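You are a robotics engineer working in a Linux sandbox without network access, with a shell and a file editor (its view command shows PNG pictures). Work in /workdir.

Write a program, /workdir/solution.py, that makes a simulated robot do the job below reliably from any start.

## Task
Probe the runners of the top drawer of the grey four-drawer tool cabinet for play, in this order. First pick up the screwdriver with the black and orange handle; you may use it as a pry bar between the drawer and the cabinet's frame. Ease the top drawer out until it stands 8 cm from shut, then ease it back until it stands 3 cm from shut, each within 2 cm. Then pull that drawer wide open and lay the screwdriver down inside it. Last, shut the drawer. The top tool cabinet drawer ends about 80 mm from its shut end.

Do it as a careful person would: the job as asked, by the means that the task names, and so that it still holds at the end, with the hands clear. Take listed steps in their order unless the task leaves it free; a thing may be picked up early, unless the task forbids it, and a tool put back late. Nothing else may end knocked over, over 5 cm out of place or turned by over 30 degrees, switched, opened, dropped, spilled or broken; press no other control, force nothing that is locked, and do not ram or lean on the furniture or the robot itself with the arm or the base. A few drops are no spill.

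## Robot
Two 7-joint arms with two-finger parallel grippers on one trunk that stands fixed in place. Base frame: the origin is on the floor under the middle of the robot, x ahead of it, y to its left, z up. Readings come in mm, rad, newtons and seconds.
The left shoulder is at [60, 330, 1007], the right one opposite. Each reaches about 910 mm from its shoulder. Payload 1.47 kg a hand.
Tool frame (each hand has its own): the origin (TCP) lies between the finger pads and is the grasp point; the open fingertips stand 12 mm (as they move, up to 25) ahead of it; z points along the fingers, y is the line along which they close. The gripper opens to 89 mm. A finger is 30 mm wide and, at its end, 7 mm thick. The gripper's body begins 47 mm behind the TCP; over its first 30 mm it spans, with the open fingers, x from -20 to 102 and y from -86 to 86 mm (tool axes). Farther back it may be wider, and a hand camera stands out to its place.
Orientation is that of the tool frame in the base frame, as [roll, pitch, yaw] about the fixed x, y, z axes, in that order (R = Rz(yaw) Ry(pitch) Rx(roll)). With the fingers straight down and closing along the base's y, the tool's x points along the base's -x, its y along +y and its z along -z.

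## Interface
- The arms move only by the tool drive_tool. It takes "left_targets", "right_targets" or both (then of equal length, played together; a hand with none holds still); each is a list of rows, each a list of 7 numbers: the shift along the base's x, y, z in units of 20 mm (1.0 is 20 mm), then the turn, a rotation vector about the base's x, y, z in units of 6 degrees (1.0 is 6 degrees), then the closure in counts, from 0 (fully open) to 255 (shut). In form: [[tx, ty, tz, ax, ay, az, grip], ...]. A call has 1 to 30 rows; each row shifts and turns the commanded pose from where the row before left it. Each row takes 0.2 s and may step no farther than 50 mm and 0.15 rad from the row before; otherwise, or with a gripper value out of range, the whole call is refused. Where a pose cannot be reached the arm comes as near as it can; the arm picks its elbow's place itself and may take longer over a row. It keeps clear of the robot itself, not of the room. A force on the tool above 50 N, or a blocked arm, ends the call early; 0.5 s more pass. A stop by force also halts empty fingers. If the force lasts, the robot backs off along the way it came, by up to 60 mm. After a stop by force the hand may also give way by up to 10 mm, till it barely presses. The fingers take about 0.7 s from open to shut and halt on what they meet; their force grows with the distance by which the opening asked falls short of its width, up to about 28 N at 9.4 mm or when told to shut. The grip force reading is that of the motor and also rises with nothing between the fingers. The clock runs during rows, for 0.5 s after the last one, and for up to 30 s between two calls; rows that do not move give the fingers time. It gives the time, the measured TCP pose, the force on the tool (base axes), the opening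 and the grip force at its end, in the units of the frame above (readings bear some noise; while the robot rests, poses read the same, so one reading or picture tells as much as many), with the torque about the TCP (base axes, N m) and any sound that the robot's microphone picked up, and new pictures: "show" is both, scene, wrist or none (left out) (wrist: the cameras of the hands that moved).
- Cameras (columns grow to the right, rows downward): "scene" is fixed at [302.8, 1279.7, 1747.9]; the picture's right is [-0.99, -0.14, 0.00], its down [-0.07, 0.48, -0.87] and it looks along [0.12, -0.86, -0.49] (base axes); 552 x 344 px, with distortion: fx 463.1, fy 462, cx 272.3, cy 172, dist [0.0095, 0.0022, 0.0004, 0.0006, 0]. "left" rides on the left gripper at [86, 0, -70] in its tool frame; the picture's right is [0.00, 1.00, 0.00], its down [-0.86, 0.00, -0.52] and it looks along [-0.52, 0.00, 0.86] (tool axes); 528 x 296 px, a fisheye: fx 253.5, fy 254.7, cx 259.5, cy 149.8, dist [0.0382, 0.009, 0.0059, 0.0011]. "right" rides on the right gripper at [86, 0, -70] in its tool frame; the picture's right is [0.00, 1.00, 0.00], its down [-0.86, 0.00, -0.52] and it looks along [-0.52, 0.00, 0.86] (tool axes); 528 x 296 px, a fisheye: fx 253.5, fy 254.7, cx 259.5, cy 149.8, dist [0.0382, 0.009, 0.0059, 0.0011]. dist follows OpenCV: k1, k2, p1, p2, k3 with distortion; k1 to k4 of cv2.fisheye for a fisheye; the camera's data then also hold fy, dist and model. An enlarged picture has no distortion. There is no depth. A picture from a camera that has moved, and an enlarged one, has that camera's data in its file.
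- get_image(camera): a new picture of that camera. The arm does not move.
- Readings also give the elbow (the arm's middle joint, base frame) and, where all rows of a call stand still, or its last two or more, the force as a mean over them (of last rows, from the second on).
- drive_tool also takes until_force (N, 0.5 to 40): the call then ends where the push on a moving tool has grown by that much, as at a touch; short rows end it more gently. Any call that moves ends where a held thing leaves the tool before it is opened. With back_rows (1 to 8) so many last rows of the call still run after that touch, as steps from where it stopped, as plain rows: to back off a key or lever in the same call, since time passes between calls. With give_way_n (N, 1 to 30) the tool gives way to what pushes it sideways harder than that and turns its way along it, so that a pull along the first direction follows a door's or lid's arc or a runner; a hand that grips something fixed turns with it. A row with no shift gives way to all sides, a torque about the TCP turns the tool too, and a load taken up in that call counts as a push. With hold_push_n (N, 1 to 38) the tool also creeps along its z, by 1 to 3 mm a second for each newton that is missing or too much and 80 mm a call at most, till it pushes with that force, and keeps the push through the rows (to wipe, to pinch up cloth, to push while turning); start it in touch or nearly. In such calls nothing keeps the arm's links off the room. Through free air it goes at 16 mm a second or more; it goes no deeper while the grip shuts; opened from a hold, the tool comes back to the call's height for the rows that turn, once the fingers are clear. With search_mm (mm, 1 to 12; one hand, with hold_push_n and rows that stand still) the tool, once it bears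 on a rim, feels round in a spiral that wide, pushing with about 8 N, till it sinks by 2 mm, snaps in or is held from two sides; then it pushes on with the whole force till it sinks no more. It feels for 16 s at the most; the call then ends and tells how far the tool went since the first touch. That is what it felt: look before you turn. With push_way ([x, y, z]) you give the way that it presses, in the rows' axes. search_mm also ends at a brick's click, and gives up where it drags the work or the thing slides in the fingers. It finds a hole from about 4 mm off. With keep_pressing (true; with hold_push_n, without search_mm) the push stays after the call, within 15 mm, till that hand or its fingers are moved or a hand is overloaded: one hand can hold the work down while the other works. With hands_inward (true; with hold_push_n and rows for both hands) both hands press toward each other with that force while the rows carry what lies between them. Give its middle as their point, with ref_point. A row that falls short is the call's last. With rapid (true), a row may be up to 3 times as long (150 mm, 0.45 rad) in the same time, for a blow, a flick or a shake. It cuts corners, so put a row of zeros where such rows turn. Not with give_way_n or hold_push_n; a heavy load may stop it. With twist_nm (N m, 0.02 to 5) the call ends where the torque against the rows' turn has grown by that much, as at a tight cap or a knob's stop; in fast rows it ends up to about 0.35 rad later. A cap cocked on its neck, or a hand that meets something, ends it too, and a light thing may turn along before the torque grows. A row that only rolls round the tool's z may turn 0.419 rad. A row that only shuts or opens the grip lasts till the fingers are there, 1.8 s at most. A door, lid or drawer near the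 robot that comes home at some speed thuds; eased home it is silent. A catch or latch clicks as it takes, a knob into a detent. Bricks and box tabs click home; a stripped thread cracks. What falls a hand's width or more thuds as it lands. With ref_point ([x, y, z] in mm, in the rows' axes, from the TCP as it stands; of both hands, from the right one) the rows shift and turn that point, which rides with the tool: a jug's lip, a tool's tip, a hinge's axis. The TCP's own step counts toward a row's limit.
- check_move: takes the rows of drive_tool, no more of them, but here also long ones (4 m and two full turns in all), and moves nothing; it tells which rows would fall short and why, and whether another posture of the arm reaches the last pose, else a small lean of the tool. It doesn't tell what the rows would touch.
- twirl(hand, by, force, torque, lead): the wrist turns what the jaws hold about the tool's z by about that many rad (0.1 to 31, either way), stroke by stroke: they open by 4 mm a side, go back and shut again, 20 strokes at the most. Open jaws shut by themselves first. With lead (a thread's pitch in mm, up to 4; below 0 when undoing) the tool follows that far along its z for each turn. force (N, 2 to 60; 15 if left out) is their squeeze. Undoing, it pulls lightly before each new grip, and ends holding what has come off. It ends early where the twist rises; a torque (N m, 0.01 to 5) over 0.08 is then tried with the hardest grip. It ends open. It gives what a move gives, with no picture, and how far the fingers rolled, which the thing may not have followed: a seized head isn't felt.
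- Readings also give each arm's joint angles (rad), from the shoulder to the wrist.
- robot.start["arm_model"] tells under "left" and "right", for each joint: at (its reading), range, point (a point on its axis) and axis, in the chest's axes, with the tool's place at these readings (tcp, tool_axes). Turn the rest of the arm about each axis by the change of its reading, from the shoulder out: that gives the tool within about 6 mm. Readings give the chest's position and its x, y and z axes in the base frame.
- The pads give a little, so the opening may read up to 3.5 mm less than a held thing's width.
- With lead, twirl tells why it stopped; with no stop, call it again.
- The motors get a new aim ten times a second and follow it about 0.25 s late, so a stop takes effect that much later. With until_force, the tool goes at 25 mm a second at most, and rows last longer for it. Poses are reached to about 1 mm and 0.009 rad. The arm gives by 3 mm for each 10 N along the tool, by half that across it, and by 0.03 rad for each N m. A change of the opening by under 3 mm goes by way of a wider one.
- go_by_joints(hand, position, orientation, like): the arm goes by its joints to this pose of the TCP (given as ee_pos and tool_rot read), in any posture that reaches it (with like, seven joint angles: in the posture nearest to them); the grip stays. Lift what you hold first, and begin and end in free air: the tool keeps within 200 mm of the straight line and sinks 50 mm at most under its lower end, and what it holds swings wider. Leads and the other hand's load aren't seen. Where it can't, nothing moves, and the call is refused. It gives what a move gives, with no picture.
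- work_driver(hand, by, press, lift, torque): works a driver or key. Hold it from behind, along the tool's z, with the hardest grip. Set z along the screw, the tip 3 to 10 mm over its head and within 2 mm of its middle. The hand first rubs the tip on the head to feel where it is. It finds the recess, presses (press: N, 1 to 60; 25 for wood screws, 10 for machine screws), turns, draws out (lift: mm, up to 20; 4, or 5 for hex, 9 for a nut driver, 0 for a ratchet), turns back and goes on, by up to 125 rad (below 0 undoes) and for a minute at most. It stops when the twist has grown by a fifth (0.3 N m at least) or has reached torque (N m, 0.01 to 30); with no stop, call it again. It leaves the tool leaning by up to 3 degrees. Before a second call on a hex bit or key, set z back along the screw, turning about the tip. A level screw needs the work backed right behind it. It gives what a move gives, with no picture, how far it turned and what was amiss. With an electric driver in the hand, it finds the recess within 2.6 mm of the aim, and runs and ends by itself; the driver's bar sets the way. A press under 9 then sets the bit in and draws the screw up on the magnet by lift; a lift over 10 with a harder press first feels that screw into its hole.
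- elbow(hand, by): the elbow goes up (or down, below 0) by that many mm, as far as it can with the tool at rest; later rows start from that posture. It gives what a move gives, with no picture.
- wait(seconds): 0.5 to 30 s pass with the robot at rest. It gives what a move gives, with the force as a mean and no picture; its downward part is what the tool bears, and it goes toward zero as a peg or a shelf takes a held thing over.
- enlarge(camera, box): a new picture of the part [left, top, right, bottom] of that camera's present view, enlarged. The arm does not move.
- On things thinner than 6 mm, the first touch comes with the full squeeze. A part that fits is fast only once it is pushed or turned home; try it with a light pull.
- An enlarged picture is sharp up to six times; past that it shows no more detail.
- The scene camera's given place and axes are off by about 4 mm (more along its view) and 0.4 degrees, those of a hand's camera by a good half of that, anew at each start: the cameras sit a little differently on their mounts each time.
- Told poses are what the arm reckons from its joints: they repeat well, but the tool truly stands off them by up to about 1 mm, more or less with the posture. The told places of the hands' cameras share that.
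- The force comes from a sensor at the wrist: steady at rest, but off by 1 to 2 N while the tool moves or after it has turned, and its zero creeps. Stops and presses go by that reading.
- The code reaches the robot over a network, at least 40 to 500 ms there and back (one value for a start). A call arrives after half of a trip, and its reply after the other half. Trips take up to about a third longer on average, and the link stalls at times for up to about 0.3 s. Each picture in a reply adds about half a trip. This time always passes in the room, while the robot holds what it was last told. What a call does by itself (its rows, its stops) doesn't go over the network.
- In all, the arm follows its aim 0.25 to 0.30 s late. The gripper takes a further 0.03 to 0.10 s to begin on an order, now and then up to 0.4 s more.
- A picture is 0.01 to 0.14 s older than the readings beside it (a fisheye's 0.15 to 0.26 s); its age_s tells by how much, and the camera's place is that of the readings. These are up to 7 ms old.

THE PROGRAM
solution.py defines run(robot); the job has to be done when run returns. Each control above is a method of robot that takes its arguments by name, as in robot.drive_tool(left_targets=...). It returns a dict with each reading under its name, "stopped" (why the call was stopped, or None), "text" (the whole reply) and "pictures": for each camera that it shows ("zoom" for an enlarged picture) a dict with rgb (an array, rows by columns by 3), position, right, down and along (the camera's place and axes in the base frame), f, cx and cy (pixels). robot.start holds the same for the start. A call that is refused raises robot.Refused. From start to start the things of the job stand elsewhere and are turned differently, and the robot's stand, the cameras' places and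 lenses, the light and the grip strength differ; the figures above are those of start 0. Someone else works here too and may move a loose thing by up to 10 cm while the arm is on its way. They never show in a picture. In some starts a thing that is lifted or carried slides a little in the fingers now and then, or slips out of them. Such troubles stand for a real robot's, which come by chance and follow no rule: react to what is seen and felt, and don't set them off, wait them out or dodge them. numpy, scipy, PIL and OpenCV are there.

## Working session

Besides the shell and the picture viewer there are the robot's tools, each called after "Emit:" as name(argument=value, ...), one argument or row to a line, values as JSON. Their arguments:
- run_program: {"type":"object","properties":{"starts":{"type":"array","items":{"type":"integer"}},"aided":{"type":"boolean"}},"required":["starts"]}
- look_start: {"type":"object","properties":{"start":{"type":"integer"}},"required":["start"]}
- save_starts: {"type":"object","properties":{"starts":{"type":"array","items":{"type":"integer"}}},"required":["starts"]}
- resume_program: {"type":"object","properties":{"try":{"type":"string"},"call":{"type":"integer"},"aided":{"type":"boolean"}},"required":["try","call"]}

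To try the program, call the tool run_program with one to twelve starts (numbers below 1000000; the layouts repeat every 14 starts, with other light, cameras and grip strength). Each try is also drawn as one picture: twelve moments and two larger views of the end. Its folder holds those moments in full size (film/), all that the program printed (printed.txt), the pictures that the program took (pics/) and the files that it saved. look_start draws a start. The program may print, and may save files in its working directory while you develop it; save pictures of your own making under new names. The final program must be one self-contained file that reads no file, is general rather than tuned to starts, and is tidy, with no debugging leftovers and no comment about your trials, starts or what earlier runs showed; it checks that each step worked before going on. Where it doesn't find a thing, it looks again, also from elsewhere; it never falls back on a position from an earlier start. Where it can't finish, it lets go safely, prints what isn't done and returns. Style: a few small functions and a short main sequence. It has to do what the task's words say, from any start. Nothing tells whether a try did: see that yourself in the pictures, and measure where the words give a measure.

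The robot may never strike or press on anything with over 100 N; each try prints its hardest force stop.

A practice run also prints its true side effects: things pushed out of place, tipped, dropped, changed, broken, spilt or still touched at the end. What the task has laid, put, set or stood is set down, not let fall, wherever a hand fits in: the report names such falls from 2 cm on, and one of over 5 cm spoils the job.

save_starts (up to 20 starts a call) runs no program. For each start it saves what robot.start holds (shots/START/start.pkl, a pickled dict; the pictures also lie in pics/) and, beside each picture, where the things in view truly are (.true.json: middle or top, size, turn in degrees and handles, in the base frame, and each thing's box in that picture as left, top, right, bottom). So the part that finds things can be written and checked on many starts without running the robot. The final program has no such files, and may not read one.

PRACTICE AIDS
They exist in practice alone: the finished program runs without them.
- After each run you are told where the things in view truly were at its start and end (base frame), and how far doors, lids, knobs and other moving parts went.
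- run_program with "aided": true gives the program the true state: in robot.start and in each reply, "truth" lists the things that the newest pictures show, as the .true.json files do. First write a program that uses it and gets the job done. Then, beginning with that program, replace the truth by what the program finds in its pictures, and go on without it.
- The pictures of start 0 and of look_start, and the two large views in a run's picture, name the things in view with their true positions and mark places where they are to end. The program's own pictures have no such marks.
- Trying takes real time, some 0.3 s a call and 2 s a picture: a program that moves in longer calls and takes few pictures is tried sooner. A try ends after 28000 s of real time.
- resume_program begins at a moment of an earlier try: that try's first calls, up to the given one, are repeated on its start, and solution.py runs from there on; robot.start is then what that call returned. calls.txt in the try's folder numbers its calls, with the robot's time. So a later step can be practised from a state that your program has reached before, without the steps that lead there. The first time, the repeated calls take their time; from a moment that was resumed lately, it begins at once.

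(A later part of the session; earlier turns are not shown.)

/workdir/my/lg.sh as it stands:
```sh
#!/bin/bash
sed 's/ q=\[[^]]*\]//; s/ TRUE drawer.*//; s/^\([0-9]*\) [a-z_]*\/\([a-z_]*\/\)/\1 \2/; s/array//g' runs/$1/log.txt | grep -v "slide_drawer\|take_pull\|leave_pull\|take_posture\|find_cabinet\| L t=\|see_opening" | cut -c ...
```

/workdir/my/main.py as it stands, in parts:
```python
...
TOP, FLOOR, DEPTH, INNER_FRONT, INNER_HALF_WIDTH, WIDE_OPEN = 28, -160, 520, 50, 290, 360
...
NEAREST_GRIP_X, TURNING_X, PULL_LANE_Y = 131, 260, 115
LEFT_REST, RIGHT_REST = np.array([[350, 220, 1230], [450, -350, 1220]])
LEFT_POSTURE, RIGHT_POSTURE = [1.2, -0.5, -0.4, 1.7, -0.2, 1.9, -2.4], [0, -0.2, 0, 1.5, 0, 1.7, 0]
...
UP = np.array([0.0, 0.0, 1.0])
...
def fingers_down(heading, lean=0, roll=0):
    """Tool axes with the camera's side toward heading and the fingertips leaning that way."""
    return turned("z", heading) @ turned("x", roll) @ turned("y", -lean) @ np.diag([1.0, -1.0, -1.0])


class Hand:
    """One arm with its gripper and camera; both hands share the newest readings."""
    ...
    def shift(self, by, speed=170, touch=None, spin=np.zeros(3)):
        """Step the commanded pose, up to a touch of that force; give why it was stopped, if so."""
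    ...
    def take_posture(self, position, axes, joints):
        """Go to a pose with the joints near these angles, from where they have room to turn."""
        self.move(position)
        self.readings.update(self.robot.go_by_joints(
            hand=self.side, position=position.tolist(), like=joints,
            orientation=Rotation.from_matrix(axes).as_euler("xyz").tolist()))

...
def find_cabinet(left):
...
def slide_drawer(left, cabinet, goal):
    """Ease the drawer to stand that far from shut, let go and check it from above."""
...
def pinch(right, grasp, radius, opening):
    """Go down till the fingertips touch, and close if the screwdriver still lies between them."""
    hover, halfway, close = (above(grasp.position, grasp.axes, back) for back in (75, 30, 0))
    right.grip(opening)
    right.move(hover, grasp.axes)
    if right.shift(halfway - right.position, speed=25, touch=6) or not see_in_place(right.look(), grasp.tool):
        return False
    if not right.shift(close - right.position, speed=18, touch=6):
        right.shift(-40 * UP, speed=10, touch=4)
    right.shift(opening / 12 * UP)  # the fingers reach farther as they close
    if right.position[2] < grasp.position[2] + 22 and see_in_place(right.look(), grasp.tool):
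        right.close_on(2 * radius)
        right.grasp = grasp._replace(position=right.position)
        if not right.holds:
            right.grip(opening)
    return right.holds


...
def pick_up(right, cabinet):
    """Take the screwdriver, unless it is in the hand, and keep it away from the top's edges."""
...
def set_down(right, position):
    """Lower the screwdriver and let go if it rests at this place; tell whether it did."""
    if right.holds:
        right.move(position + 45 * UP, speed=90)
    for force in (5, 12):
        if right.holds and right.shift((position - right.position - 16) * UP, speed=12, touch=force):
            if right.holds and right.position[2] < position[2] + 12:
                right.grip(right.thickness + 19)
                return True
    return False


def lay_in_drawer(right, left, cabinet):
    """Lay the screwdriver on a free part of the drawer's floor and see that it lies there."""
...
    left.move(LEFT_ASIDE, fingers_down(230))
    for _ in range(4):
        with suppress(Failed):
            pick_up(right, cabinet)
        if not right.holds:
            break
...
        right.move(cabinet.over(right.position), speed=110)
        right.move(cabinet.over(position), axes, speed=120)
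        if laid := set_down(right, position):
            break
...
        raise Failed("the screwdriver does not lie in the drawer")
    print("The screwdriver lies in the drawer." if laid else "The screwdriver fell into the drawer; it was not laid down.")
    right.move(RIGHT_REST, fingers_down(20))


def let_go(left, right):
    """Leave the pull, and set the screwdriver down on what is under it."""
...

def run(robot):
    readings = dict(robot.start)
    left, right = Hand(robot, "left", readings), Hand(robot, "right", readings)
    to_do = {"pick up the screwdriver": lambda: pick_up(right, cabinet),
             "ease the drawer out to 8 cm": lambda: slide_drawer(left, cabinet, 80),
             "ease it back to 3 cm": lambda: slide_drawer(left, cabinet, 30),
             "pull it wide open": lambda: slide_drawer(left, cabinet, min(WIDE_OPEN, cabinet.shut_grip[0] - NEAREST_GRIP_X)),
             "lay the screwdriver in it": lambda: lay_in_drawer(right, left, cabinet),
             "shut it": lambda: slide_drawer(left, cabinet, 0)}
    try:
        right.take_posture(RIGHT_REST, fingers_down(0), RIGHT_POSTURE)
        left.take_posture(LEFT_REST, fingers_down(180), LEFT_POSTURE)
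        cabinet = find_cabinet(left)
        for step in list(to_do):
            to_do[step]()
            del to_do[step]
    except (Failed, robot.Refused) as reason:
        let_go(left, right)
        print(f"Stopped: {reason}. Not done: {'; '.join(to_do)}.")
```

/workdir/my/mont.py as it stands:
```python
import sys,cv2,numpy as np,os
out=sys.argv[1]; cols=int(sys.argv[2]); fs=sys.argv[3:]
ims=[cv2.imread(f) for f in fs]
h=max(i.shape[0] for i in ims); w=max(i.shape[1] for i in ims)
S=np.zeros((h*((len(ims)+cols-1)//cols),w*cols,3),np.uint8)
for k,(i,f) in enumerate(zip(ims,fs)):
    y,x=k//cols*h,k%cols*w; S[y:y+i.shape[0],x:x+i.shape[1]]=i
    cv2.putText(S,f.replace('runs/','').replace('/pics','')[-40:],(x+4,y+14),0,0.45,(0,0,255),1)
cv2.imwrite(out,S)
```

```bash
cd /workdir && my/lg.sh 020_start133 | sed 's/ w=[0-9.]*\// w=/' | grep -v "/grip R\|see_screwdriver None" | sed -n '/^2[6-9] /,$p'; python3 my/mont.py my/m.png 3 $(ls runs/020_start133/pics/*right.png | tail -6)
```

```text
26 pick_up/move R t=38.0 p=[597.1, -54.0, 1076.0] F=[0.0, -0.1, -1.4] w=33.7
27 pick_up/move R t=39.0 p=[597.2, -53.9, 1075.1] F=[0.1, -0.3, 0.0] w=43.6
28 pick_up/move R t=40.2 p=[597.2, -53.9, 1075.1] F=[0.1, -0.2, -0.1] w=0.0
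30 look_for_screwdriver/look R TRUE tool [485.0, 101.0, 978.0] yaw -5.0 tilt 28 cz 993.0
31 find_screwdriver/move R t=44.9 p=[654.0, -26.1, 1214.9] F=[0.2, -0.2, -1.0] w=88.7
32 look_for_screwdriver/look R TRUE tool [485.0, 101.0, 978.0] yaw -5.0 tilt 28 cz 993.0
33 find_screwdriver/move R t=46.8 p=[699.5, -95.4, 1215.7] F=[0.1, 0.2, -0.9] w=88.7
34 look_for_screwdriver/look R TRUE tool [485.0, 101.0, 978.0] yaw -5.0 tilt 28 cz 993.0
35 find_screwdriver/move R t=49.5 p=[585.2, 73.2, 1215.4] F=[0.4, -0.3, -0.8] w=88.7
36 look_for_screwdriver/look R TRUE tool [485.0, 101.0, 978.0] yaw -5.0 tilt 28 cz 993.0
   = see_screwdriver (([486.1,  99.1, 979. ]), -2.7)
   = plan_grasp (([486.1,  99.1, 991. ]), ([-2.7,  0. ,  0. ]))
37 aim_at_screwdriver/move R t=52.0 p=[485.8, 99.6, 1080.6] F=[-0.3, 0.1, -0.8] w=88.7
38 look_for_screwdriver/look R TRUE tool [485.0, 101.0, 978.0] yaw -5.0 tilt 28 cz 993.0
   = see_screwdriver (([487.5,  97.1, 979. ]), -2.2)
40 try_grasp/pinch R t=56.2 p=[487.2, 96.8, 1036.3] F=[-0.2, -0.4, 0.3] w=59.9
41 pinch/look R TRUE tool [485.0, 101.0, 978.0] yaw -5.0 tilt 28 cz 993.0
   = see_in_place True
42 try_grasp/pinch R t=59.1 p=[487.4, 96.4, 1005.9] F=[0.1, -0.2, -0.5] w=59.9
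43 try_grasp/pinch R t=64.0 p=[487.4, 96.8, 965.7] F=[-0.1, 0.2, 0.2] w=59.9
44 try_grasp/pinch R t=64.8 p=[487.4, 96.6, 971.2] F=[-0.2, 0.3, -0.2] w=59.9
45 pinch/look R TRUE tool [485.0, 101.0, 978.0] yaw -5.0 tilt 28 cz 993.0
   = see_in_place False
46 try_grasp/move R t=67.2 p=[487.0, 96.8, 1050.1] F=[0.1, 0.2, 0.0] w=59.9
48 look_for_screwdriver/look R TRUE tool [485.0, 101.0, 978.0] yaw -5.0 tilt 28 cz 993.0
   = see_screwdriver (([484.5,  98. , 979. ]), -2.3)
   = plan_grasp (([484.5,  98. , 991. ]), ([-2.3,  0. ,  0. ]))
49 aim_at_screwdriver/move R t=69.8 p=[484.7, 97.8, 1081.8] F=[-0.2, 0.0, 0.2] w=88.7
50 look_for_screwdriver/look R TRUE tool [485.0, 101.0, 978.0] yaw -5.0 tilt 28 cz 993.0
   = see_screwdriver (([485.9,  97.9, 979. ]), -2.0)
52 try_grasp/pinch R t=74.1 p=[486.1, 97.7, 1036.0] F=[0.1, 0.0, 0.1] w=46.1
53 pinch/look R TRUE tool [485.0, 101.0, 978.0] yaw -5.0 tilt 28 cz 993.0
   = see_in_place True
54 try_grasp/pinch R t=77.0 p=[486.1, 98.2, 1006.5] F=[0.3, 0.0, 0.1] w=46.1
55 try_grasp/pinch R t=81.8 p=[486.0, 98.4, 967.1] F=[-0.1, -0.2, 1.2] w=46.1
56 try_grasp/pinch R t=82.6 p=[485.9, 98.1, 970.1] F=[-0.2, -0.2, 0.1] w=46.1
57 pinch/look R TRUE tool [485.0, 101.0, 978.0] yaw -5.0 tilt 28 cz 993.0
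   = see_in_place False
58 try_grasp/move R t=85.1 p=[486.0, 98.1, 1050.0] F=[-0.1, 0.0, -0.1] w=46.1
60 look_for_screwdriver/look R TRUE tool [485.0, 101.0, 978.0] yaw -5.0 tilt 28 cz 993.0
   = see_screwdriver (([484.7,  97.9, 979. ]), -2.4)
   = plan_grasp (([484.7,  97.9, 991. ]), ([-2.4,  0. ,  0. ]))
61 aim_at_screwdriver/move R t=87.8 p=[484.3, 97.4, 1081.6] F=[0.0, -0.3, 1.1] w=88.4
62 look_for_screwdriver/look R TRUE tool [485.0, 101.0, 978.0] yaw -5.0 tilt 28 cz 993.0
   = see_screwdriver (([485.7,  97.8, 979. ]), -2.0)
64 try_grasp/pinch R t=92.3 p=[486.4, 97.5, 1035.8] F=[0.1, 0.1, 0.2] w=59.6
65 pinch/look R TRUE tool [485.0, 101.0, 978.0] yaw -5.0 tilt 28 cz 993.0
   = see_in_place True
66 try_grasp/pinch R t=95.4 p=[484.9, 97.6, 1006.7] F=[0.2, 0.0, -0.1] w=59.6
67 try_grasp/pinch R t=100.2 p=[484.9, 97.6, 966.2] F=[0.0, 0.1, 0.2] w=59.6
68 try_grasp/pinch R t=101.0 p=[484.8, 97.6, 971.5] F=[-0.1, 0.1, -0.1] w=59.6
69 pinch/look R TRUE tool [485.0, 101.0, 978.0] yaw -5.0 tilt 28 cz 993.0
   = see_in_place True
71 try_grasp/move R t=105.4 p=[484.5, 97.6, 1050.5] F=[-0.3, 0.1, -0.9] w=34.0
72 pick_up/move R t=107.0 p=[559.7, 48.0, 1051.9] F=[0.0, 0.3, -0.6] w=33.7
111 lay_in_drawer/look L TRUE tool [560.0, 48.0, 1058.0] yaw -2.0 tilt 26 cz 1071.0
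   = plan_laying (([324.8,  45.9, 783.2]), ([0., 0., 0.]))
113 lay_in_drawer/move R t=190.2 p=[324.6, 44.7, 1049.7] F=[-0.2, 0.3, -0.8] w=33.7
114 set_down/move R t=193.4 p=[324.7, 46.4, 829.0] F=[0.3, 0.0, -0.7] w=33.7
115 lay_in_drawer/set_down R t=196.2 p=[325.3, 46.6, 808.1] F=[-0.3, -0.3, 0.4] w=33.7 STOP touch
116 lay_in_drawer/set_down R t=197.7 p=[325.2, 46.4, 808.0] F=[-0.2, -0.6, 0.7] w=33.7 STOP touch
   = set_down False
   = plan_laying (([324.8,  45.9, 783.2]), ([0., 0., 0.]))
117 lay_in_drawer/move R t=201.2 p=[324.4, 45.9, 1050.1] F=[0.2, 0.6, -1.2] w=33.7
118 set_down/move R t=204.4 p=[324.7, 46.6, 827.7] F=[0.1, 0.0, -0.8] w=33.7
119 lay_in_drawer/set_down R t=207.1 p=[324.7, 47.1, 808.0] F=[-0.3, 0.1, -0.1] w=33.7 STOP touch
120 lay_in_drawer/set_down R t=208.6 p=[324.7, 46.9, 808.1] F=[0.3, -1.0, 0.7] w=33.1 STOP touch
   = set_down False
   = plan_laying (([324.8,  45.9, 783.2]), ([0., 0., 0.]))
121 lay_in_drawer/move R t=211.8 p=[324.8, 46.1, 1050.5] F=[0.3, 0.0, -0.8] w=33.1
122 set_down/move R t=215.1 p=[325.1, 46.7, 827.8] F=[0.1, 0.0, -0.7] w=33.1
123 lay_in_drawer/set_down R t=217.7 p=[324.6, 47.1, 808.0] F=[0.1, 0.0, 0.5] w=33.1 STOP touch
124 lay_in_drawer/set_down R t=219.1 p=[324.6, 46.9, 808.0] F=[0.1, -0.8, 0.8] w=33.1 STOP touch
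   = set_down False
   = plan_laying (([324.8,  45.9, 783.2]), ([0., 0., 0.]))
125 lay_in_drawer/move R t=222.6 p=[324.5, 46.3, 1050.2] F=[0.5, 0.1, -1.0] w=33.1
126 set_down/move R t=225.8 p=[324.2, 46.6, 827.6] F=[0.0, 0.1, -1.1] w=33.1
127 lay_in_drawer/set_down R t=228.5 p=[325.0, 47.0, 808.0] F=[0.3, -0.2, -0.1] w=33.1 STOP touch
128 lay_in_drawer/set_down R t=229.9 p=[325.0, 46.8, 808.0] F=[-0.4, -1.0, 1.1] w=33.1 STOP touch
   = set_down False
129 let_go R t=230.9 p=[325.0, 46.9, 808.1] F=[0.0, -0.8, 0.6] w=33.1 STOP touch
131 let_go R t=233.1 p=[324.3, 46.0, 907.1] F=[-0.2, 0.1, -0.4] w=50.4
```

View /workdir/my/m.png

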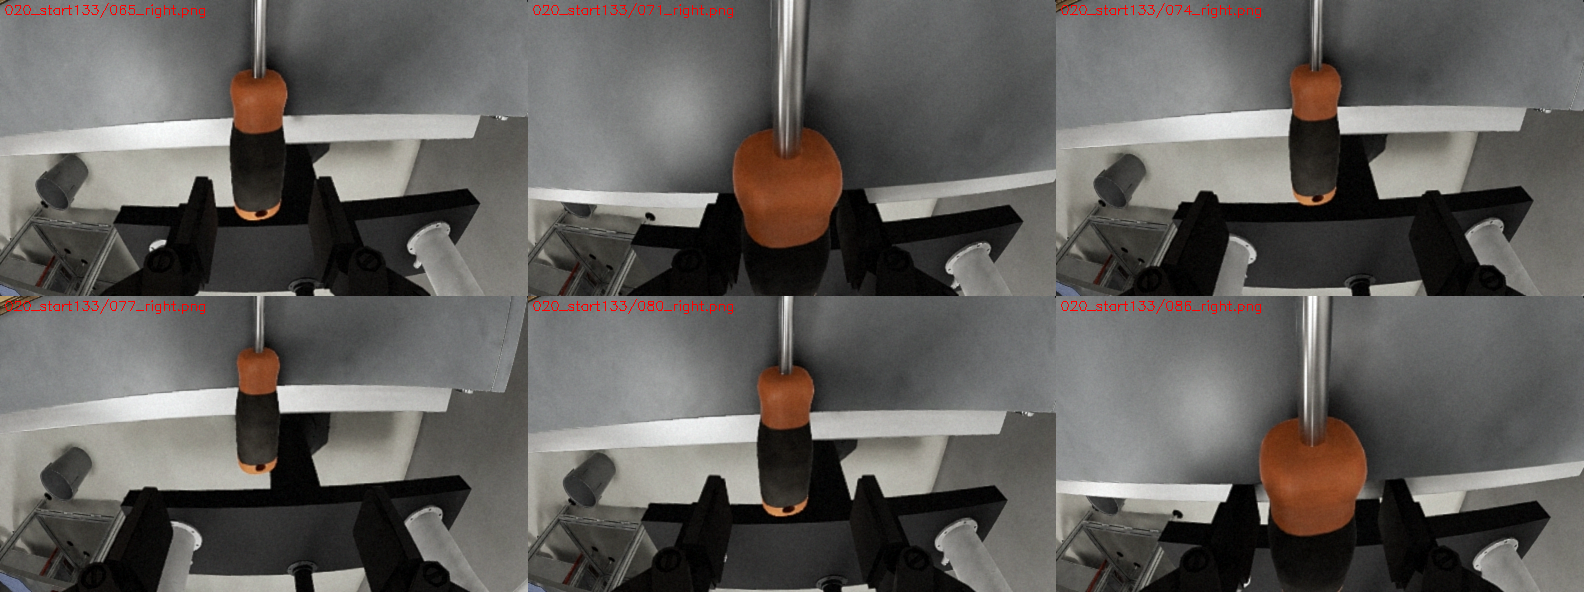

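```bash
cd /workdir && python3 - <<'E'
s=open('my/main.py').read()
def rep(a,b):
    global s
    assert s.count(a)==1,(s.count(a),a); s=s.replace(a,b)
rep('''        right.shift(-40 * UP, speed=10, touch=4)
    right.shift(opening / 12 * UP)  # the fingers reach farther as they close
''','''        right.shift(-24 * UP, speed=10, touch=4)
    right.shift(opening / 12 * UP)  # the fingers reach farther as they close
''')
rep('''    for force in (5, 12):
''','''    for force, slack in ((5, 12), (12, 30)):
''')
rep("position[2] + 12:","position[2] + slack:")
open('my/main.py','w').write(s)
E
cat > my/t13.py <<'E'
import glob,re,sys,numpy as np
np.set_printoptions(precision=0,suppress=True)
for d in sorted(glob.glob(sys.argv[1])):
    try: L=open(d+'/log.txt').read().split('\n')
    except: continue
    o0=None; out=''
    for l in L:
        m=re.search(r' R t=\S+ p=(\[.*?\])',l)
        if m: p=np.array(eval(m.group(1)))
        m=re.search(r'TRUE tool (\[.*?\]) yaw (\S+) tilt \S+ cz (\S+)',l)
        if m: h=np.array(eval(m.group(1))); cz=float(m.group(3))
        m=re.search(r'plan_grasp \(array\((\[.*?\])\), array\((\[.*?\])',l)
        if m: g=np.array(eval(m.group(1))); lean=-eval(m.group(2))[2]
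        if 'close_on/grip R' in l: o0=h-p; dz=p[2]-g[2]
        if 'lay_in_drawer/look' in l: out=f'{d} lean {lean:.0f} closed-vs-plan {dz:.0f} depth {o0[2]:.0f} slide {h-p-o0} droop {cz-h[2]}'
    if out: print(out)
E
python3 my/t13.py 'runs/01[379]*'; python3 my/t13.py 'runs/020*'
```

```text
runs/013_start13 lean 30 closed-vs-plan 9 depth -16 slide [ 1. -0.  0.] droop 0.0
runs/013_start14 lean 35 closed-vs-plan -0 depth -16 slide [ 1. -2. -0.] droop 0.0
runs/013_start17 lean -0 closed-vs-plan 5 depth -12 slide [-1.  0. -0.] droop -1.0
runs/013_start23 lean 15 closed-vs-plan 2 depth -14 slide [-1. -1. -0.] droop 0.0
runs/013_start25 lean -0 closed-vs-plan 3 depth -11 slide [ 0. -1. -1.] droop 0.0
runs/013_start26 lean 20 closed-vs-plan 8 depth -15 slide [ 2. -2. -0.] droop 0.0
runs/013_start27 lean 30 closed-vs-plan 10 depth -16 slide [ 1. -1.  0.] droop 0.0
runs/013_start28 lean 45 closed-vs-plan 18 depth -22 slide [ 1. -3. -0.] droop 1.0
runs/013_start3 lean -0 closed-vs-plan 2 depth -10 slide [-1.  1. -1.] droop 0.0
runs/013_start41 lean 30 closed-vs-plan 8 depth -17 slide [ 0. -2. -0.] droop 0.0
runs/017_start13 lean 30 closed-vs-plan 10 depth -16 slide [1. 1. 0.] droop 0.0
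runs/017_start19 lean 15 closed-vs-plan 6 depth -14 slide [-0. -1. -1.] droop 0.0
runs/017_start27 lean 30 closed-vs-plan 10 depth -16 slide [ 1. -1.  1.] droop 0.0
runs/017_start28 lean 35 closed-vs-plan 13 depth -18 slide [ 0. -2. -0.] droop -1.0
runs/017_start41 lean 25 closed-vs-plan 7 depth -17 slide [ 1. -2.  1.] droop -1.0
runs/017_start42 lean 35 closed-vs-plan 9 depth -16 slide [ 0.  1. -1.] droop 0.0
runs/019_start107 lean 15 closed-vs-plan 4 depth -14 slide [ 0.  1. -0.] droop -1.0
runs/019_start117 lean 20 closed-vs-plan 6 depth -15 slide [1. 0. 1.] droop 0.0
runs/019_start118 lean -0 closed-vs-plan 5 depth -12 slide [-1.  1. -1.] droop 0.0
runs/019_start124 lean 20 closed-vs-plan 5 depth -16 slide [ 2. -1. -1.] droop 0.0
runs/019_start125 lean 15 closed-vs-plan 4 depth -14 slide [-1. -1.  0.] droop 0.0
runs/019_start126 lean 20 closed-vs-plan 6 depth -15 slide [-0.  1.  1.] droop 0.0
runs/020_start129 lean -0 closed-vs-plan 5 depth -11 slide [ 0. -0. -1.] droop -1.0
runs/020_start130 lean -0 closed-vs-plan 1 depth -11 slide [-2.  0.  1.] droop -1.0
runs/020_start131 lean 20 closed-vs-plan 7 depth -14 slide [1. 1. 1.] droop -4.0
runs/020_start132 lean -0 closed-vs-plan 2 depth -7 slide [-2.  1. -1.] droop 14.0
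runs/020_start133 lean -0 closed-vs-plan -20 depth 7 slide [-0. -3. -1.] droop 13.0
runs/020_start134 lean 10 closed-vs-plan 5 depth -13 slide [-1.  2.  1.] droop 0.0
runs/020_start136 lean 10 closed-vs-plan 4 depth -12 slide [1. 2. 0.] droop -4.0
runs/020_start137 lean -0 closed-vs-plan -1 depth -11 slide [-0.  0. -0.] droop 0.0
```

```bash
cd /workdir && python3 - <<'E'
s=open('my/main.py').read()
def rep(a,b):
    global s
    assert s.count(a)==1,(s.count(a),a); s=s.replace(a,b)
a=s.index('def run(robot):')
s=s[:a]+'''# ---------------------------------------------------------------- the job

STEPS = ("pick up the screwdriver", "ease the drawer out to 8 cm", "ease it back to 3 cm",
         "pull it wide open", "lay the screwdriver in it", "shut it")


def job(left, right):
    """Do the steps in their order, pausing after each."""
    right.take_posture(RIGHT_REST, fingers_down(0), RIGHT_POSTURE)
    left.take_posture(LEFT_REST, fingers_down(180), LEFT_POSTURE)
    cabinet = find_cabinet(left)
    yield pick_up(right, cabinet)
    yield slide_drawer(left, cabinet, 80)
    yield slide_drawer(left, cabinet, 30)
    yield slide_drawer(left, cabinet, min(WIDE_OPEN, cabinet.shut_grip[0] - NEAREST_GRIP_X))
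    yield lay_in_drawer(right, left, cabinet)
    yield slide_drawer(left, cabinet, 0)


def run(robot):
    readings, to_do = dict(robot.start), list(STEPS)
    left, right = Hand(robot, "left", readings), Hand(robot, "right", readings)
    try:
        for _ in job(left, right):
            to_do.pop(0)
    except (Failed, robot.Refused) as reason:
        let_go(left, right)
        print(f"Stopped: {reason}. Not done: {'; '.join(to_do)}.")
'''
rep("pausing after each","yielding when one is done")
rep('''    print("The screwdriver lies in the drawer." if laid else "The screwdriver fell into the drawer; it was not laid down.")
''','''    print("The screwdriver lies in the drawer" + ("." if laid else ", but it fell there and was not laid down."))
''')
open('my/main.py','w').write(s)
E
awk 'length>120{print FILENAME": "FNR": "length}' my/main.py; python3 -m pyflakes my/main.py 2>&1 | head; wc -l my/main.py; sed -n '/^# ------.* the screwdriver/,$p' my/main.py
```

```text
python3.13: No module named pyflakes
560 my/main.py
# ---------------------------------------------------------------- the screwdriver

def look_for_screwdriver(right, cabinet):
    """The screwdriver, if it shows from here on the cabinet's top or in the open drawer."""
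    picture = right.look()
    for level, front, back in ((TOP, 0, DEPTH), (FLOOR, INNER_FRONT - cabinet.opening, DEPTH - cabinet.opening)):
        tool = (level == TOP or cabinet.opening > 150) and see_screwdriver(picture, cabinet.origin[2] + level)
        if tool:
            x, y, _ = cabinet.local(tool.centre)
            if front < x < back and abs(y) < INNER_HALF_WIDTH + 80:
                return tool
    return None


def find_screwdriver(right, cabinet):
    """Rise and look; if it doesn't show, look from several places over the top and the drawer."""
    lookouts = [(170, -230), (270, -280), (100, -130), (60, -330)]
    if cabinet.opening > 150:
        lookouts[1:1] = [(-cabinet.opening / 2, y) for y in (-130, 0)]
    right.move(cabinet.over(right.position), speed=110)
    right.grip(89)
    axes = fingers_down(15, 31)
    while not (tool := look_for_screwdriver(right, cabinet)):
        if not lookouts:
            raise Failed("the screwdriver was not found")
        right.move(within_reach(cabinet.at(*lookouts.pop(0), 280), axes), axes)
    return tool


def aim_at_screwdriver(right, cabinet, place):
    """Hover over it till a close look shows it where the hand is aimed; give that grasp, if any."""
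    tool = find_screwdriver(right, cabinet)
    for _ in range(5):
        grasp = plan_grasp(tool, place, cabinet)
        if not grasp:
            break
        hover = above(grasp.position, grasp.axes)
        facing_handle = grasp.axes @ turned("y", 0.16 * place)
        right.move(cabinet.over(hover), facing_handle)
        right.move(hover, facing_handle, speed=110)
        tool = look_for_screwdriver(right, cabinet)
        if tool and norm(tool.centre - grasp.tool.centre) < 10 and norm(tool.blade - grasp.tool.blade) < 0.07:
            return Grasp(tool.centre + place * tool.blade - 12 * grasp.axes[:, 2], grasp.axes, tool)
        tool = tool or find_screwdriver(right, cabinet)
    return None


def pinch(right, grasp, radius, opening):
    """Go down till the fingertips touch, and close if the screwdriver still lies between them."""
    hover, halfway, close = (above(grasp.position, grasp.axes, back) for back in (75, 30, 0))
    right.grip(opening)
    right.move(hover, grasp.axes)
    if right.shift(halfway - right.position, speed=25, touch=6) or not see_in_place(right.look(), grasp.tool):
        return False
    if not right.shift(close - right.position, speed=18, touch=6):
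        right.shift(-24 * UP, speed=10, touch=4)
    right.shift(opening / 12 * UP)  # the fingers reach farther as they close
    if right.position[2] < grasp.position[2] + 22 and see_in_place(right.look(), grasp.tool):
        right.close_on(2 * radius)
        right.grasp = grasp._replace(position=right.position)
        if not right.holds:
            right.grip(opening)
    return right.holds


def try_grasp(right, cabinet, opening):
    """Lift it by the handle; where only the blade is in reach, draw it toward the top's near corner."""
    if grasp := aim_at_screwdriver(right, cabinet, 0):
        pinch(right, grasp, HANDLE_RADIUS, opening)
    elif (grasp := aim_at_screwdriver(right, cabinet, BLADE_PLACE)) and not cabinet.contains(grasp.tool):
        if pinch(right, grasp, BLADE_RADIUS, 28):
            way = (cabinet.at(70, -250, 0) - grasp.tool.centre) * (1, 1, 0)
            right.shift(80 * way / norm(way), speed=25, touch=8)
            right.grip(28)
    else:
        return
    right.move(above(right.position, grasp.axes, 65), speed=70)
    right.move(cabinet.over(right.position), speed=90)


def pick_up(right, cabinet):
    """Take the screwdriver, unless it is in the hand, and keep it away from the top's edges."""
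    openings = [60, 60, 46] * 2
    while not right.holds:
        if not openings:
            raise Failed("the screwdriver could not be taken")
        try_grasp(right, cabinet, openings.pop(0))
        x, y, z = cabinet.local(right.position)
        if right.holds and x > 0:
            right.move(within_reach(cabinet.at(np.clip(x, 140, 220), max(y, -230), z), right.axes), speed=90)


def set_down(right, position):
    """Lower the screwdriver and let go if it rests at this place; tell whether it did."""
    if right.holds:
        right.move(position + 45 * UP, speed=90)
    for force, slack in ((5, 12), (12, 30)):
        if right.holds and right.shift((position - right.position - 16) * UP, speed=12, touch=force):
            if right.holds and right.position[2] < position[2] + slack:
                right.grip(right.thickness + 19)
                return True
    return False


def lay_in_drawer(right, left, cabinet):
    """Lay the screwdriver on a free part of the drawer's floor and see that it lies there."""
    cabinet.free_floor, laid = see_free_floor(left.look(), cabinet), False
    left.move(LEFT_ASIDE, fingers_down(230))
    for _ in range(4):
        with suppress(Failed):
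            pick_up(right, cabinet)
        if not right.holds:
            break
        position, axes = plan_laying(right.grasp, cabinet)
        right.move(cabinet.over(right.position), speed=110)
        right.move(cabinet.over(position), axes, speed=120)
        if laid := set_down(right, position):
            break
    if right.holds or not cabinet.contains(find_screwdriver(right, cabinet)):
        raise Failed("the screwdriver does not lie in the drawer")
    print("The screwdriver lies in the drawer" + ("." if laid else ", but it fell there and was not laid down."))
    right.move(RIGHT_REST, fingers_down(20))


def let_go(left, right):
    """Leave the pull, and set the screwdriver down on what is under it."""
    with suppress(Failed, left.robot.Refused):
        if left.holds:
            leave_pull(left)
    with suppress(Failed, right.robot.Refused):
        if right.holds and right.shift(-300 * UP, speed=25, touch=5):
            right.grip(right.thickness + 18)
            right.shift(100 * UP)


# ---------------------------------------------------------------- the job

STEPS = ("pick up the screwdriver", "ease the drawer out to 8 cm", "ease it back to 3 cm",
         "pull it wide open", "lay the screwdriver in it", "shut it")


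def job(left, right):
    """Do the steps in their order, yielding when one is done."""
    right.take_posture(RIGHT_REST, fingers_down(0), RIGHT_POSTURE)
    left.take_posture(LEFT_REST, fingers_down(180), LEFT_POSTURE)
    cabinet = find_cabinet(left)
    yield pick_up(right, cabinet)
    yield slide_drawer(left, cabinet, 80)
    yield slide_drawer(left, cabinet, 30)
    yield slide_drawer(left, cabinet, min(WIDE_OPEN, cabinet.shut_grip[0] - NEAREST_GRIP_X))
    yield lay_in_drawer(right, left, cabinet)
    yield slide_drawer(left, cabinet, 0)


def run(robot):
    readings, to_do = dict(robot.start), list(STEPS)
    left, right = Hand(robot, "left", readings), Hand(robot, "right", readings)
    try:
        for _ in job(left, right):
            to_do.pop(0)
    except (Failed, robot.Refused) as reason:
        let_go(left, right)
        print(f"Stopped: {reason}. Not done: {'; '.join(to_do)}.")
```

```bash
cd /workdir && cp my/main.py my/main_v5.py && cat my/main.py my/debug.py > solution.py
```

```text
(no output)
```

Emit:
run_program(
  starts=[140,141,142,143,144,145,146,147,148,149,152,153],
)

```text
start 140: the program ran to its end; ended at 195 s after 89 calls; force stops 0; side effects: none; picture: runs/021_start140/film.png
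truly, at the start (base frame, mm): cross screwdriver middle [773.0, -82.0, 985.0], turned -164.0 degrees; top tool cabinet drawer middle [628.0, 200.0, 840.0], slid to 0.0 (shut 0.0, open 375.0)
truly, at the end (base frame, mm): top tool cabinet drawer middle [628.0, 200.0, 840.0], slid to -0.0 (shut 0.0, open 375.0)
truly, parts that move: top tool cabinet drawer slides from 0 (shut) to 375 (open) mm: 0 at the start, 0 to 349.9 on the way, -0 at the end; second tool cabinet drawer slides from 0 (shut) to 375 (open) mm: 0 at the start, 0 to 0 on the way, 0 at the end
The drawer stands 79 mm from shut (seen: 78 mm).
The drawer stands 32 mm from shut (seen: 31 mm).
The drawer stands 350 mm from shut (seen: 350 mm).
The screwdriver lies in the drawer.
The drawer stands 1 mm from shut (seen: 0 mm).

start 141: the program ran to its end; ended at 175 s after 88 calls; force stops 0; side effects: none; picture: runs/021_start141/film.png
truly, at the start (base frame, mm): cross screwdriver middle [753.0, -155.0, 985.0], turned -34.0 degrees; top tool cabinet drawer middle [628.0, 100.0, 840.0], slid to 0.0 (shut 0.0, open 375.0)
truly, at the end (base frame, mm): top tool cabinet drawer middle [628.0, 100.0, 840.0], slid to -0.0 (shut 0.0, open 375.0)
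truly, parts that move: top tool cabinet drawer slides from 0 (shut) to 375 (open) mm: 0 at the start, 0 to 349.5 on the way, -0 at the end; second tool cabinet drawer slides from 0 (shut) to 375 (open) mm: 0 at the start, 0 to 0 on the way, 0 at the end
The drawer stands 78 mm from shut (seen: 76 mm).
The drawer stands 32 mm from shut (seen: 29 mm).
The drawer stands 350 mm from shut (seen: 350 mm).
The screwdriver lies in the drawer.
The drawer stands 1 mm from shut (seen: 0 mm).

start 142: the program ran to its end; ended at 190 s after 89 calls; force stops 0; side effects: none; picture: runs/021_start142/film.png
truly, at the start (base frame, mm): cross screwdriver middle [788.0, -91.0, 985.0], turned -4.0 degrees; top tool cabinet drawer middle [628.0, 150.0, 840.0], slid to 0.0 (shut 0.0, open 375.0)
truly, at the end (base frame, mm): top tool cabinet drawer middle [628.0, 150.0, 840.0], slid to -0.0 (shut 0.0, open 375.0)
truly, parts that move: top tool cabinet drawer slides from 0 (shut) to 375 (open) mm: 0 at the start, 0 to 352 on the way, -0 at the end; second tool cabinet drawer slides from 0 (shut) to 375 (open) mm: 0 at the start, 0 to 0 on the way, 0 at the end
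The drawer stands 78 mm from shut (seen: 76 mm).
The drawer stands 31 mm from shut (seen: 28 mm).
The drawer stands 351 mm from shut (seen: 353 mm).
The screwdriver lies in the drawer.
The drawer stands 0 mm from shut (seen: 0 mm).

start 143: the program ran to its end; ended at 181 s after 88 calls; force stops 0; side effects: none; picture: runs/021_start143/film.png
truly, at the start (base frame, mm): cross screwdriver middle [558.0, 54.0, 985.0], turned 81.0 degrees; top tool cabinet drawer middle [628.0, 200.0, 840.0], slid to 0.0 (shut 0.0, open 375.0)
truly, at the end (base frame, mm): top tool cabinet drawer middle [628.0, 200.0, 840.0], slid to -0.0 (shut 0.0, open 375.0)
truly, parts that move: top tool cabinet drawer slides from 0 (shut) to 375 (open) mm: 0 at the start, 0 to 352.3 on the way, -0 at the end; second tool cabinet drawer slides from 0 (shut) to 375 (open) mm: 0 at the start, 0 to 0 on the way, 0 at the end
The drawer stands 80 mm from shut (seen: 77 mm).
The drawer stands 32 mm from shut (seen: 30 mm).
The drawer stands 352 mm from shut (seen: 354 mm).
The screwdriver lies in the drawer.
The drawer stands 0 mm from shut (seen: 0 mm).

start 144: the program ran to its end; ended at 202 s after 88 calls; force stops 0; side effects: none; picture: runs/021_start144/film.png
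truly, at the start (base frame, mm): cross screwdriver middle [628.0, -90.0, 985.0], turned 160.0 degrees; top tool cabinet drawer middle [678.0, 150.0, 840.0], slid to 0.0 (shut 0.0, open 375.0)
truly, at the end (base frame, mm): top tool cabinet drawer middle [678.0, 150.0, 840.0], slid to -0.0 (shut 0.0, open 375.0)
truly, parts that move: top tool cabinet drawer slides from 0 (shut) to 375 (open) mm: 0 at the start, 0 to 360.7 on the way, -0 at the end; second tool cabinet drawer slides from 0 (shut) to 375 (open) mm: 0 at the start, 0 to 0 on the way, 0 at the end
The drawer stands 79 mm from shut (seen: 77 mm).
The drawer stands 31 mm from shut (seen: 29 mm).
The drawer stands 361 mm from shut (seen: 362 mm).
The screwdriver lies in the drawer.
The drawer stands 0 mm from shut (seen: 0 mm).

start 145: the program ran to its end; ended at 177 s after 89 calls; force stops 0; side effects: none; picture: runs/021_start145/film.png
truly, at the start (base frame, mm): cross screwdriver middle [753.0, -88.0, 985.0], turned -13.0 degrees; top tool cabinet drawer middle [628.0, 200.0, 840.0], slid to 0.0 (shut 0.0, open 375.0)
truly, at the end (base frame, mm): top tool cabinet drawer middle [628.0, 200.0, 840.0], slid to -0.0 (shut 0.0, open 375.0)
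truly, parts that move: top tool cabinet drawer slides from 0 (shut) to 375 (open) mm: 0 at the start, 0 to 349.2 on the way, -0 at the end; second tool cabinet drawer slides from 0 (shut) to 375 (open) mm: 0 at the start, 0 to 0 on the way, 0 at the end
The drawer stands 79 mm from shut (seen: 76 mm).
The drawer stands 33 mm from shut (seen: 33 mm).
The drawer stands 351 mm from shut (seen: 352 mm).
The screwdriver lies in the drawer.
The drawer stands 0 mm from shut (seen: 0 mm).

start 146: the program ran to its end; ended at 210 s after 89 calls; force stops 0; side effects: none; picture: runs/021_start146/film.png
truly, at the start (base frame, mm): cross screwdriver middle [603.0, -171.0, 985.0], turned 71.0 degrees; top tool cabinet drawer middle [628.0, 100.0, 840.0], slid to 0.0 (shut 0.0, open 375.0)
truly, at the end (base frame, mm): top tool cabinet drawer middle [628.0, 100.0, 840.0], slid to -0.0 (shut 0.0, open 375.0)
truly, parts that move: top tool cabinet drawer slides from 0 (shut) to 375 (open) mm: 0 at the start, 0 to 352.1 on the way, -0 at the end; second tool cabinet drawer slides from 0 (shut) to 375 (open) mm: 0 at the start, 0 to 0 on the way, 0 at the end
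The drawer stands 79 mm from shut (seen: 77 mm).
The drawer stands 31 mm from shut (seen: 29 mm).
The drawer stands 352 mm from shut (seen: 353 mm).
The screwdriver lies in the drawer.
The drawer stands 0 mm from shut (seen: 0 mm).

start 147: the program ran to its end; ended at 61 s after 47 calls; force stops 0; side effects: screwdriver was dropped, not set down; cross screwdriver was let fall 6 cm into its place; picture: runs/021_start147/film.png
truly, at the start (base frame, mm): cross screwdriver middle [586.0, -75.0, 985.0], turned 77.0 degrees; top tool cabinet drawer middle [628.0, 200.0, 840.0], slid to 0.0 (shut 0.0, open 375.0)
truly, at the end (base frame, mm): cross screwdriver middle [656.0, 0.0, 1000.0], turned 116.0 degrees; top tool cabinet drawer middle [628.0, 200.0, 840.0], slid to 0.0 (shut 0.0, open 375.0); flat carton blank middle [730.0, 208.0, 997.0], turned -91.0 degrees; flat carton blank middle [730.0, 204.0, 985.0], turned -90.0 degrees; flat carton blank middle [730.0, 200.0, 973.0], turned -89.0 degrees; flat carton blank middle [733.0, 206.0, 991.0], turned -88.0 degrees; flat carton blank middle [733.0, 202.0, 979.0], turned -92.0 degrees
truly, parts that move: top tool cabinet drawer slides from 0 (shut) to 375 (open) mm: 0 at the start, 0 to 0 on the way, 0 at the end
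Stopped: the screwdriver could not be taken. Not done: pick up the screwdriver; ease the drawer out to 8 cm; ease it back to 3 cm; pull it wide open; lay the screwdriver in it; shut it.

start 148: the program ran to its end; ended at 188 s after 89 calls; force stops 0; side effects: none; picture: runs/021_start148/film.png
truly, at the start (base frame, mm): cross screwdriver middle [745.0, -170.0, 985.0], turned 6.0 degrees; top tool cabinet drawer middle [628.0, 150.0, 840.0], slid to 0.0 (shut 0.0, open 375.0)
truly, at the end (base frame, mm): top tool cabinet drawer middle [628.0, 150.0, 840.0], slid to -0.0 (shut 0.0, open 375.0)
truly, parts that move: top tool cabinet drawer slides from 0 (shut) to 375 (open) mm: 0 at the start, 0 to 349.3 on the way, -0 at the end; second tool cabinet drawer slides from 0 (shut) to 375 (open) mm: 0 at the start, 0 to 0 on the way, 0 at the end
The drawer stands 79 mm from shut (seen: 79 mm).
The drawer stands 32 mm from shut (seen: 31 mm).
The drawer stands 351 mm from shut (seen: 351 mm).
The screwdriver lies in the drawer.
The drawer stands 1 mm from shut (seen: 0 mm).

start 149: the program ran to its end; ended at 213 s after 116 calls; force stops 0; side effects: none; picture: runs/021_start149/film.png
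truly, at the start (base frame, mm): cross screwdriver middle [688.0, -205.0, 985.0], turned 172.0 degrees; top tool cabinet drawer middle [628.0, 100.0, 840.0], slid to 0.0 (shut 0.0, open 375.0)
truly, at the end (base frame, mm): top tool cabinet drawer middle [628.0, 100.0, 840.0], slid to 0.0 (shut 0.0, open 375.0)
truly, parts that move: top tool cabinet drawer slides from 0 (shut) to 375 (open) mm: 0 at the start, 0 to 348.6 on the way, 0 at the end; second tool cabinet drawer slides from 0 (shut) to 375 (open) mm: 0 at the start, 0 to 0 on the way, 0 at the end; third tool cabinet drawer slides from 0 (shut) to 375 (open) mm: 0 at the start, 0 to 0 on the way, 0 at the end
The drawer stands 78 mm from shut (seen: 77 mm).
The drawer stands 32 mm from shut (seen: 29 mm).
The drawer stands 350 mm from shut (seen: 353 mm).
The screwdriver lies in the drawer.
The drawer stands 1 mm from shut (seen: 0 mm).

start 152: the program ran to its end; ended at 183 s after 89 calls; force stops 0; side effects: none; picture: runs/021_start152/film.png
truly, at the start (base frame, mm): cross screwdriver middle [695.0, -242.0, 985.0], turned -113.0 degrees; top tool cabinet drawer middle [678.0, 100.0, 840.0], slid to 0.0 (shut 0.0, open 375.0)
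truly, at the end (base frame, mm): top tool cabinet drawer middle [678.0, 100.0, 840.0], slid to 0.0 (shut 0.0, open 375.0)
truly, parts that move: top tool cabinet drawer slides from 0 (shut) to 375 (open) mm: 0 at the start, 0 to 358 on the way, 0 at the end; second tool cabinet drawer slides from 0 (shut) to 375 (open) mm: 0 at the start, 0 to 0 on the way, 0 at the end
The drawer stands 79 mm from shut (seen: 77 mm).
The drawer stands 31 mm from shut (seen: 27 mm).
The drawer stands 358 mm from shut (seen: 359 mm).
The screwdriver lies in the drawer.
The drawer stands 0 mm from shut (seen: 0 mm).

start 153: the program ran to its end; ended at 175 s after 89 calls; force stops 0; side effects: none; picture: runs/021_start153/film.png
truly, at the start (base frame, mm): cross screwdriver middle [756.0, -140.0, 985.0], turned 178.0 degrees; top tool cabinet drawer middle [628.0, 150.0, 840.0], slid to 0.0 (shut 0.0, open 375.0)
truly, at the end (base frame, mm): top tool cabinet drawer middle [628.0, 150.0, 840.0], slid to 0.0 (shut 0.0, open 375.0)
truly, parts that move: top tool cabinet drawer slides from 0 (shut) to 375 (open) mm: 0 at the start, 0 to 352.4 on the way, 0 at the end; second tool cabinet drawer slides from 0 (shut) to 375 (open) mm: 0 at the start, 0 to 0 on the way, 0 at the end
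The drawer stands 79 mm from shut (seen: 80 mm).
The drawer stands 32 mm from shut (seen: 33 mm).
The drawer stands 351 mm from shut (seen: 354 mm).
The screwdriver lies in the drawer.
The drawer stands 0 mm from shut (seen: 0 mm).
```

```bash
cd /workdir && my/lg.sh 021_start147 | sed 's/ w=[0-9.]*\// w=/' | head -42; echo; my/lg.sh 021_start149 | sed 's/ w=[0-9.]*\// w=/' | grep -v "/grip R.*w=[568]\|look R" | head -60; python3 my/mont.py my/m.png 3 $(ls runs/021_start147/pics/*right.png | sed -n 2,7p)
```

```text
   = see_cabinet (([474. , 200.7, 940. ]), -0.19999999999999996, 0.7806290508352222)
11 find_screwdriver/grip R t=18.1 p=[450.0, -349.9, 1220.1] F=[-0.2, -0.5, 1.3] w=88.8
12 look_for_screwdriver/look R
   = see_screwdriver None
13 find_screwdriver/move R t=21.7 p=[643.7, -29.9, 1221.0] F=[-0.4, -0.9, 1.8] w=88.8
14 look_for_screwdriver/look R
   = see_screwdriver (([ 572.1, -127.3,  984. ]), 74.7)
   = plan_grasp (([ 572.1, -127.3,  996. ]), ([74.7,  0. ,  0. ]))
15 aim_at_screwdriver/move R t=25.1 p=[571.3, -126.9, 1084.9] F=[-0.5, -0.2, 1.2] w=88.8
16 look_for_screwdriver/look R
   = see_screwdriver (([ 571. , -131.5,  984. ]), 75.6)
17 pinch/grip R t=26.8 p=[571.4, -126.6, 1084.9] F=[-0.5, -0.5, 0.9] w=60.1
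18 pinch/move R t=27.6 p=[570.7, -131.8, 1086.1] F=[-0.2, -0.3, 0.6] w=60.1
19 try_grasp/pinch R t=30.3 p=[571.0, -132.2, 1040.9] F=[0.2, 0.0, 0.3] w=60.1
20 pinch/look R
   = see_in_place True
21 try_grasp/pinch R t=33.4 p=[571.3, -131.1, 1011.2] F=[-0.1, 0.0, -0.2] w=60.1
22 try_grasp/pinch R t=36.8 p=[571.1, -130.8, 991.2] F=[-0.2, -0.3, 0.6] w=60.1 STOP touch
23 try_grasp/pinch R t=37.7 p=[571.2, -131.2, 996.0] F=[0.3, 0.0, -0.2] w=60.1
24 pinch/look R
   = see_in_place True
25 close_on/grip R t=40.2 p=[571.3, -131.3, 996.1] F=[0.1, 0.0, 0.0] w=33.3
26 try_grasp/move R t=42.0 p=[570.9, -131.2, 1075.5] F=[0.1, -0.3, -1.3] w=33.3
27 pick_up/move R t=44.5 p=[602.2, -35.9, 1075.9] F=[0.1, -0.1, 0.1] w=0.0 STOP stopped in row 6 (right hand): the held thing left the tool; the commanded pose is now the measured one
28 find_screwdriver/grip R t=46.0 p=[602.2, -35.9, 1075.7] F=[0.1, -0.4, -0.1] w=88.8
29 look_for_screwdriver/look R
   = see_screwdriver (([683. , -54.4, 984. ]), 114.4)
   = plan_grasp None
30 find_screwdriver/grip R t=47.5 p=[602.2, -35.9, 1075.7] F=[0.0, -0.1, 0.0] w=88.8
31 look_for_screwdriver/look R
   = see_screwdriver (([682.9, -54.4, 984. ]), 114.3)
   = plan_grasp None
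32 find_screwdriver/grip R t=49.1 p=[602.2, -35.9, 1075.7] F=[0.3, -0.3, -0.1] w=88.8
33 look_for_screwdriver/look R
   = see_screwdriver (([683. , -54.3, 984. ]), 114.4)
   = plan_grasp None
34 find_screwdriver/grip R t=50.6 p=[602.2, -35.9, 1075.7] F=[0.2, -0.2, -0.1] w=88.8
35 look_for_screwdriver/look R
   = see_screwdriver (([682.9, -54.4, 984. ]), 114.3)
   = plan_grasp None
36 find_screwdriver/grip R t=52.2 p=[602.2, -35.9, 1075.7] F=[0.2, -0.2, -0.1] w=88.8
37 look_for_screwdriver/look R

   = see_cabinet (([480. , 103.7, 935. ]), -0.19999999999999996, 0.6772982716647338)
   = see_screwdriver None
13 find_screwdriver/move R t=18.0 p=[648.6, -125.1, 1214.6] F=[-0.8, 1.1, -0.6] w=88.8
   = see_screwdriver (([ 745. , -214.3,  979. ]), 170.3)
   = plan_grasp (([ 742. , -213.8,  990.6]), ([ -9.7,   0. , -15. ]))
15 aim_at_screwdriver/move R t=20.6 p=[723.4, -212.0, 1077.8] F=[0.0, 0.8, -0.6] w=88.8
   = see_screwdriver (([ 738.7, -210.4,  979. ]), 172.2)
18 pinch/move R t=23.4 p=[716.5, -206.8, 1077.3] F=[-0.2, 0.7, -0.6] w=60.1
19 try_grasp/pinch R t=25.9 p=[728.2, -208.2, 1034.9] F=[0.2, -0.2, -0.1] w=60.1
   = see_in_place False
21 try_grasp/move R t=28.2 p=[711.1, -205.1, 1112.5] F=[0.4, 0.3, -0.3] w=60.1
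   = see_screwdriver None
24 find_screwdriver/move R t=31.9 p=[649.3, -126.9, 1215.1] F=[-0.2, -0.3, 0.3] w=88.8
   = see_screwdriver (([ 824.3, -198.9,  979. ]), 170.6)
   = plan_grasp (([ 818.4, -197.9,  989.4]), ([ -9.4,   0. , -30. ]))
26 aim_at_screwdriver/move R t=34.7 p=[782.2, -192.3, 1068.4] F=[0.0, -0.1, -0.4] w=88.8
   = see_screwdriver (([ 814.1, -194.7,  979. ]), 171.6)
   = plan_grasp (([ 809.1, -194. ,  989.9]), ([ -8.4,   0. , -25. ]))
28 aim_at_screwdriver/move R t=36.2 p=[777.1, -189.3, 1073.8] F=[0.2, 0.0, -0.1] w=88.8
   = see_screwdriver (([ 813.6, -192.9,  979. ]), 171.7)
31 try_grasp/pinch R t=40.8 p=[796.3, -190.8, 1032.1] F=[-0.3, -0.1, 0.0] w=60.1
   = see_in_place True
33 try_grasp/pinch R t=43.8 p=[809.4, -192.2, 1004.8] F=[0.3, 0.1, 0.3] w=60.1
34 try_grasp/pinch R t=46.1 p=[808.9, -192.1, 996.2] F=[-0.4, -0.4, 1.2] w=60.1 STOP touch
35 try_grasp/pinch R t=46.9 p=[808.4, -192.2, 1001.5] F=[-0.2, -0.3, -0.2] w=60.1
   = see_in_place True
37 close_on/grip R t=49.0 p=[808.5, -192.5, 1001.3] F=[-0.1, -0.4, 0.0] w=33.6
38 try_grasp/move R t=50.8 p=[782.0, -187.9, 1075.1] F=[0.4, -0.2, -1.3] w=33.6
39 pick_up/move R t=53.3 p=[698.7, -127.0, 1074.8] F=[0.2, -0.3, -0.2] w=0.0 STOP stopped in row 6 (right hand): the held thing left the tool; the commanded pose is now the measured one
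   = see_screwdriver (([ 729.1, -162.7,  979. ]), 164.1)
   = plan_grasp (([ 726.1, -161.8,  990.6]), ([-15.9,   0. , -15. ]))
42 aim_at_screwdriver/move R t=56.3 p=[706.9, -157.0, 1077.9] F=[-0.3, 0.3, 0.4] w=88.8
   = see_screwdriver (([ 725.3, -158.5,  979. ]), 164.8)
44 pinch/grip R t=58.2 p=[707.5, -157.0, 1077.4] F=[-0.1, -0.2, 0.3] w=46.1
45 pinch/move R t=59.1 p=[703.4, -151.7, 1078.0] F=[-0.1, -0.1, 0.2] w=46.1
46 try_grasp/pinch R t=61.7 p=[715.0, -156.0, 1035.1] F=[0.0, 0.1, -0.2] w=46.1
   = see_in_place True
48 try_grasp/pinch R t=64.8 p=[721.8, -158.0, 1005.6] F=[0.0, -0.1, -0.2] w=46.1
49 try_grasp/pinch R t=67.0 p=[721.9, -157.6, 997.0] F=[0.0, -0.2, 0.8] w=46.1 STOP touch
50 try_grasp/pinch R t=67.9 p=[721.6, -157.5, 1000.1] F=[0.0, 0.0, 0.1] w=46.1
   = see_in_place True
52 close_on/grip R t=69.3 p=[721.5, -157.7, 1001.1] F=[0.1, -0.3, 0.1] w=34.4
53 try_grasp/move R t=71.1 p=[705.9, -152.4, 1078.4] F=[0.2, 0.1, -1.1] w=34.4
54 pick_up/move R t=72.2 p=[699.0, -127.7, 1078.7] F=[0.3, 0.1, -0.8] w=34.4
93 lay_in_drawer/look L
   = plan_laying (([375.3, 268.5, 813.1]), ([ 20.,   0., -15.]))
95 lay_in_drawer/move R t=161.7 p=[375.7, 268.3, 1050.6] F=[0.5, 0.0, -1.0] w=34.0
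96 set_down/move R t=164.5 p=[375.4, 268.7, 857.6] F=[0.2, 0.0, -0.8] w=34.0
97 lay_in_drawer/set_down R t=169.5 p=[375.7, 268.6, 814.4] F=[-0.2, -0.1, 0.2] w=34.0 STOP touch
   = set_down True
99 find_screwdriver/move R t=173.5 p=[375.3, 268.0, 1049.2] F=[0.1, 0.2, -0.3] w=50.8
   = see_screwdriver None
   = see_screwdriver (([380.9, 272. , 791. ]), -157.3)
102 lay_in_drawer/move R t=180.2 p=[449.0, -349.6, 1220.8] F=[-0.5, 0.4, 0.3] w=88.8
```

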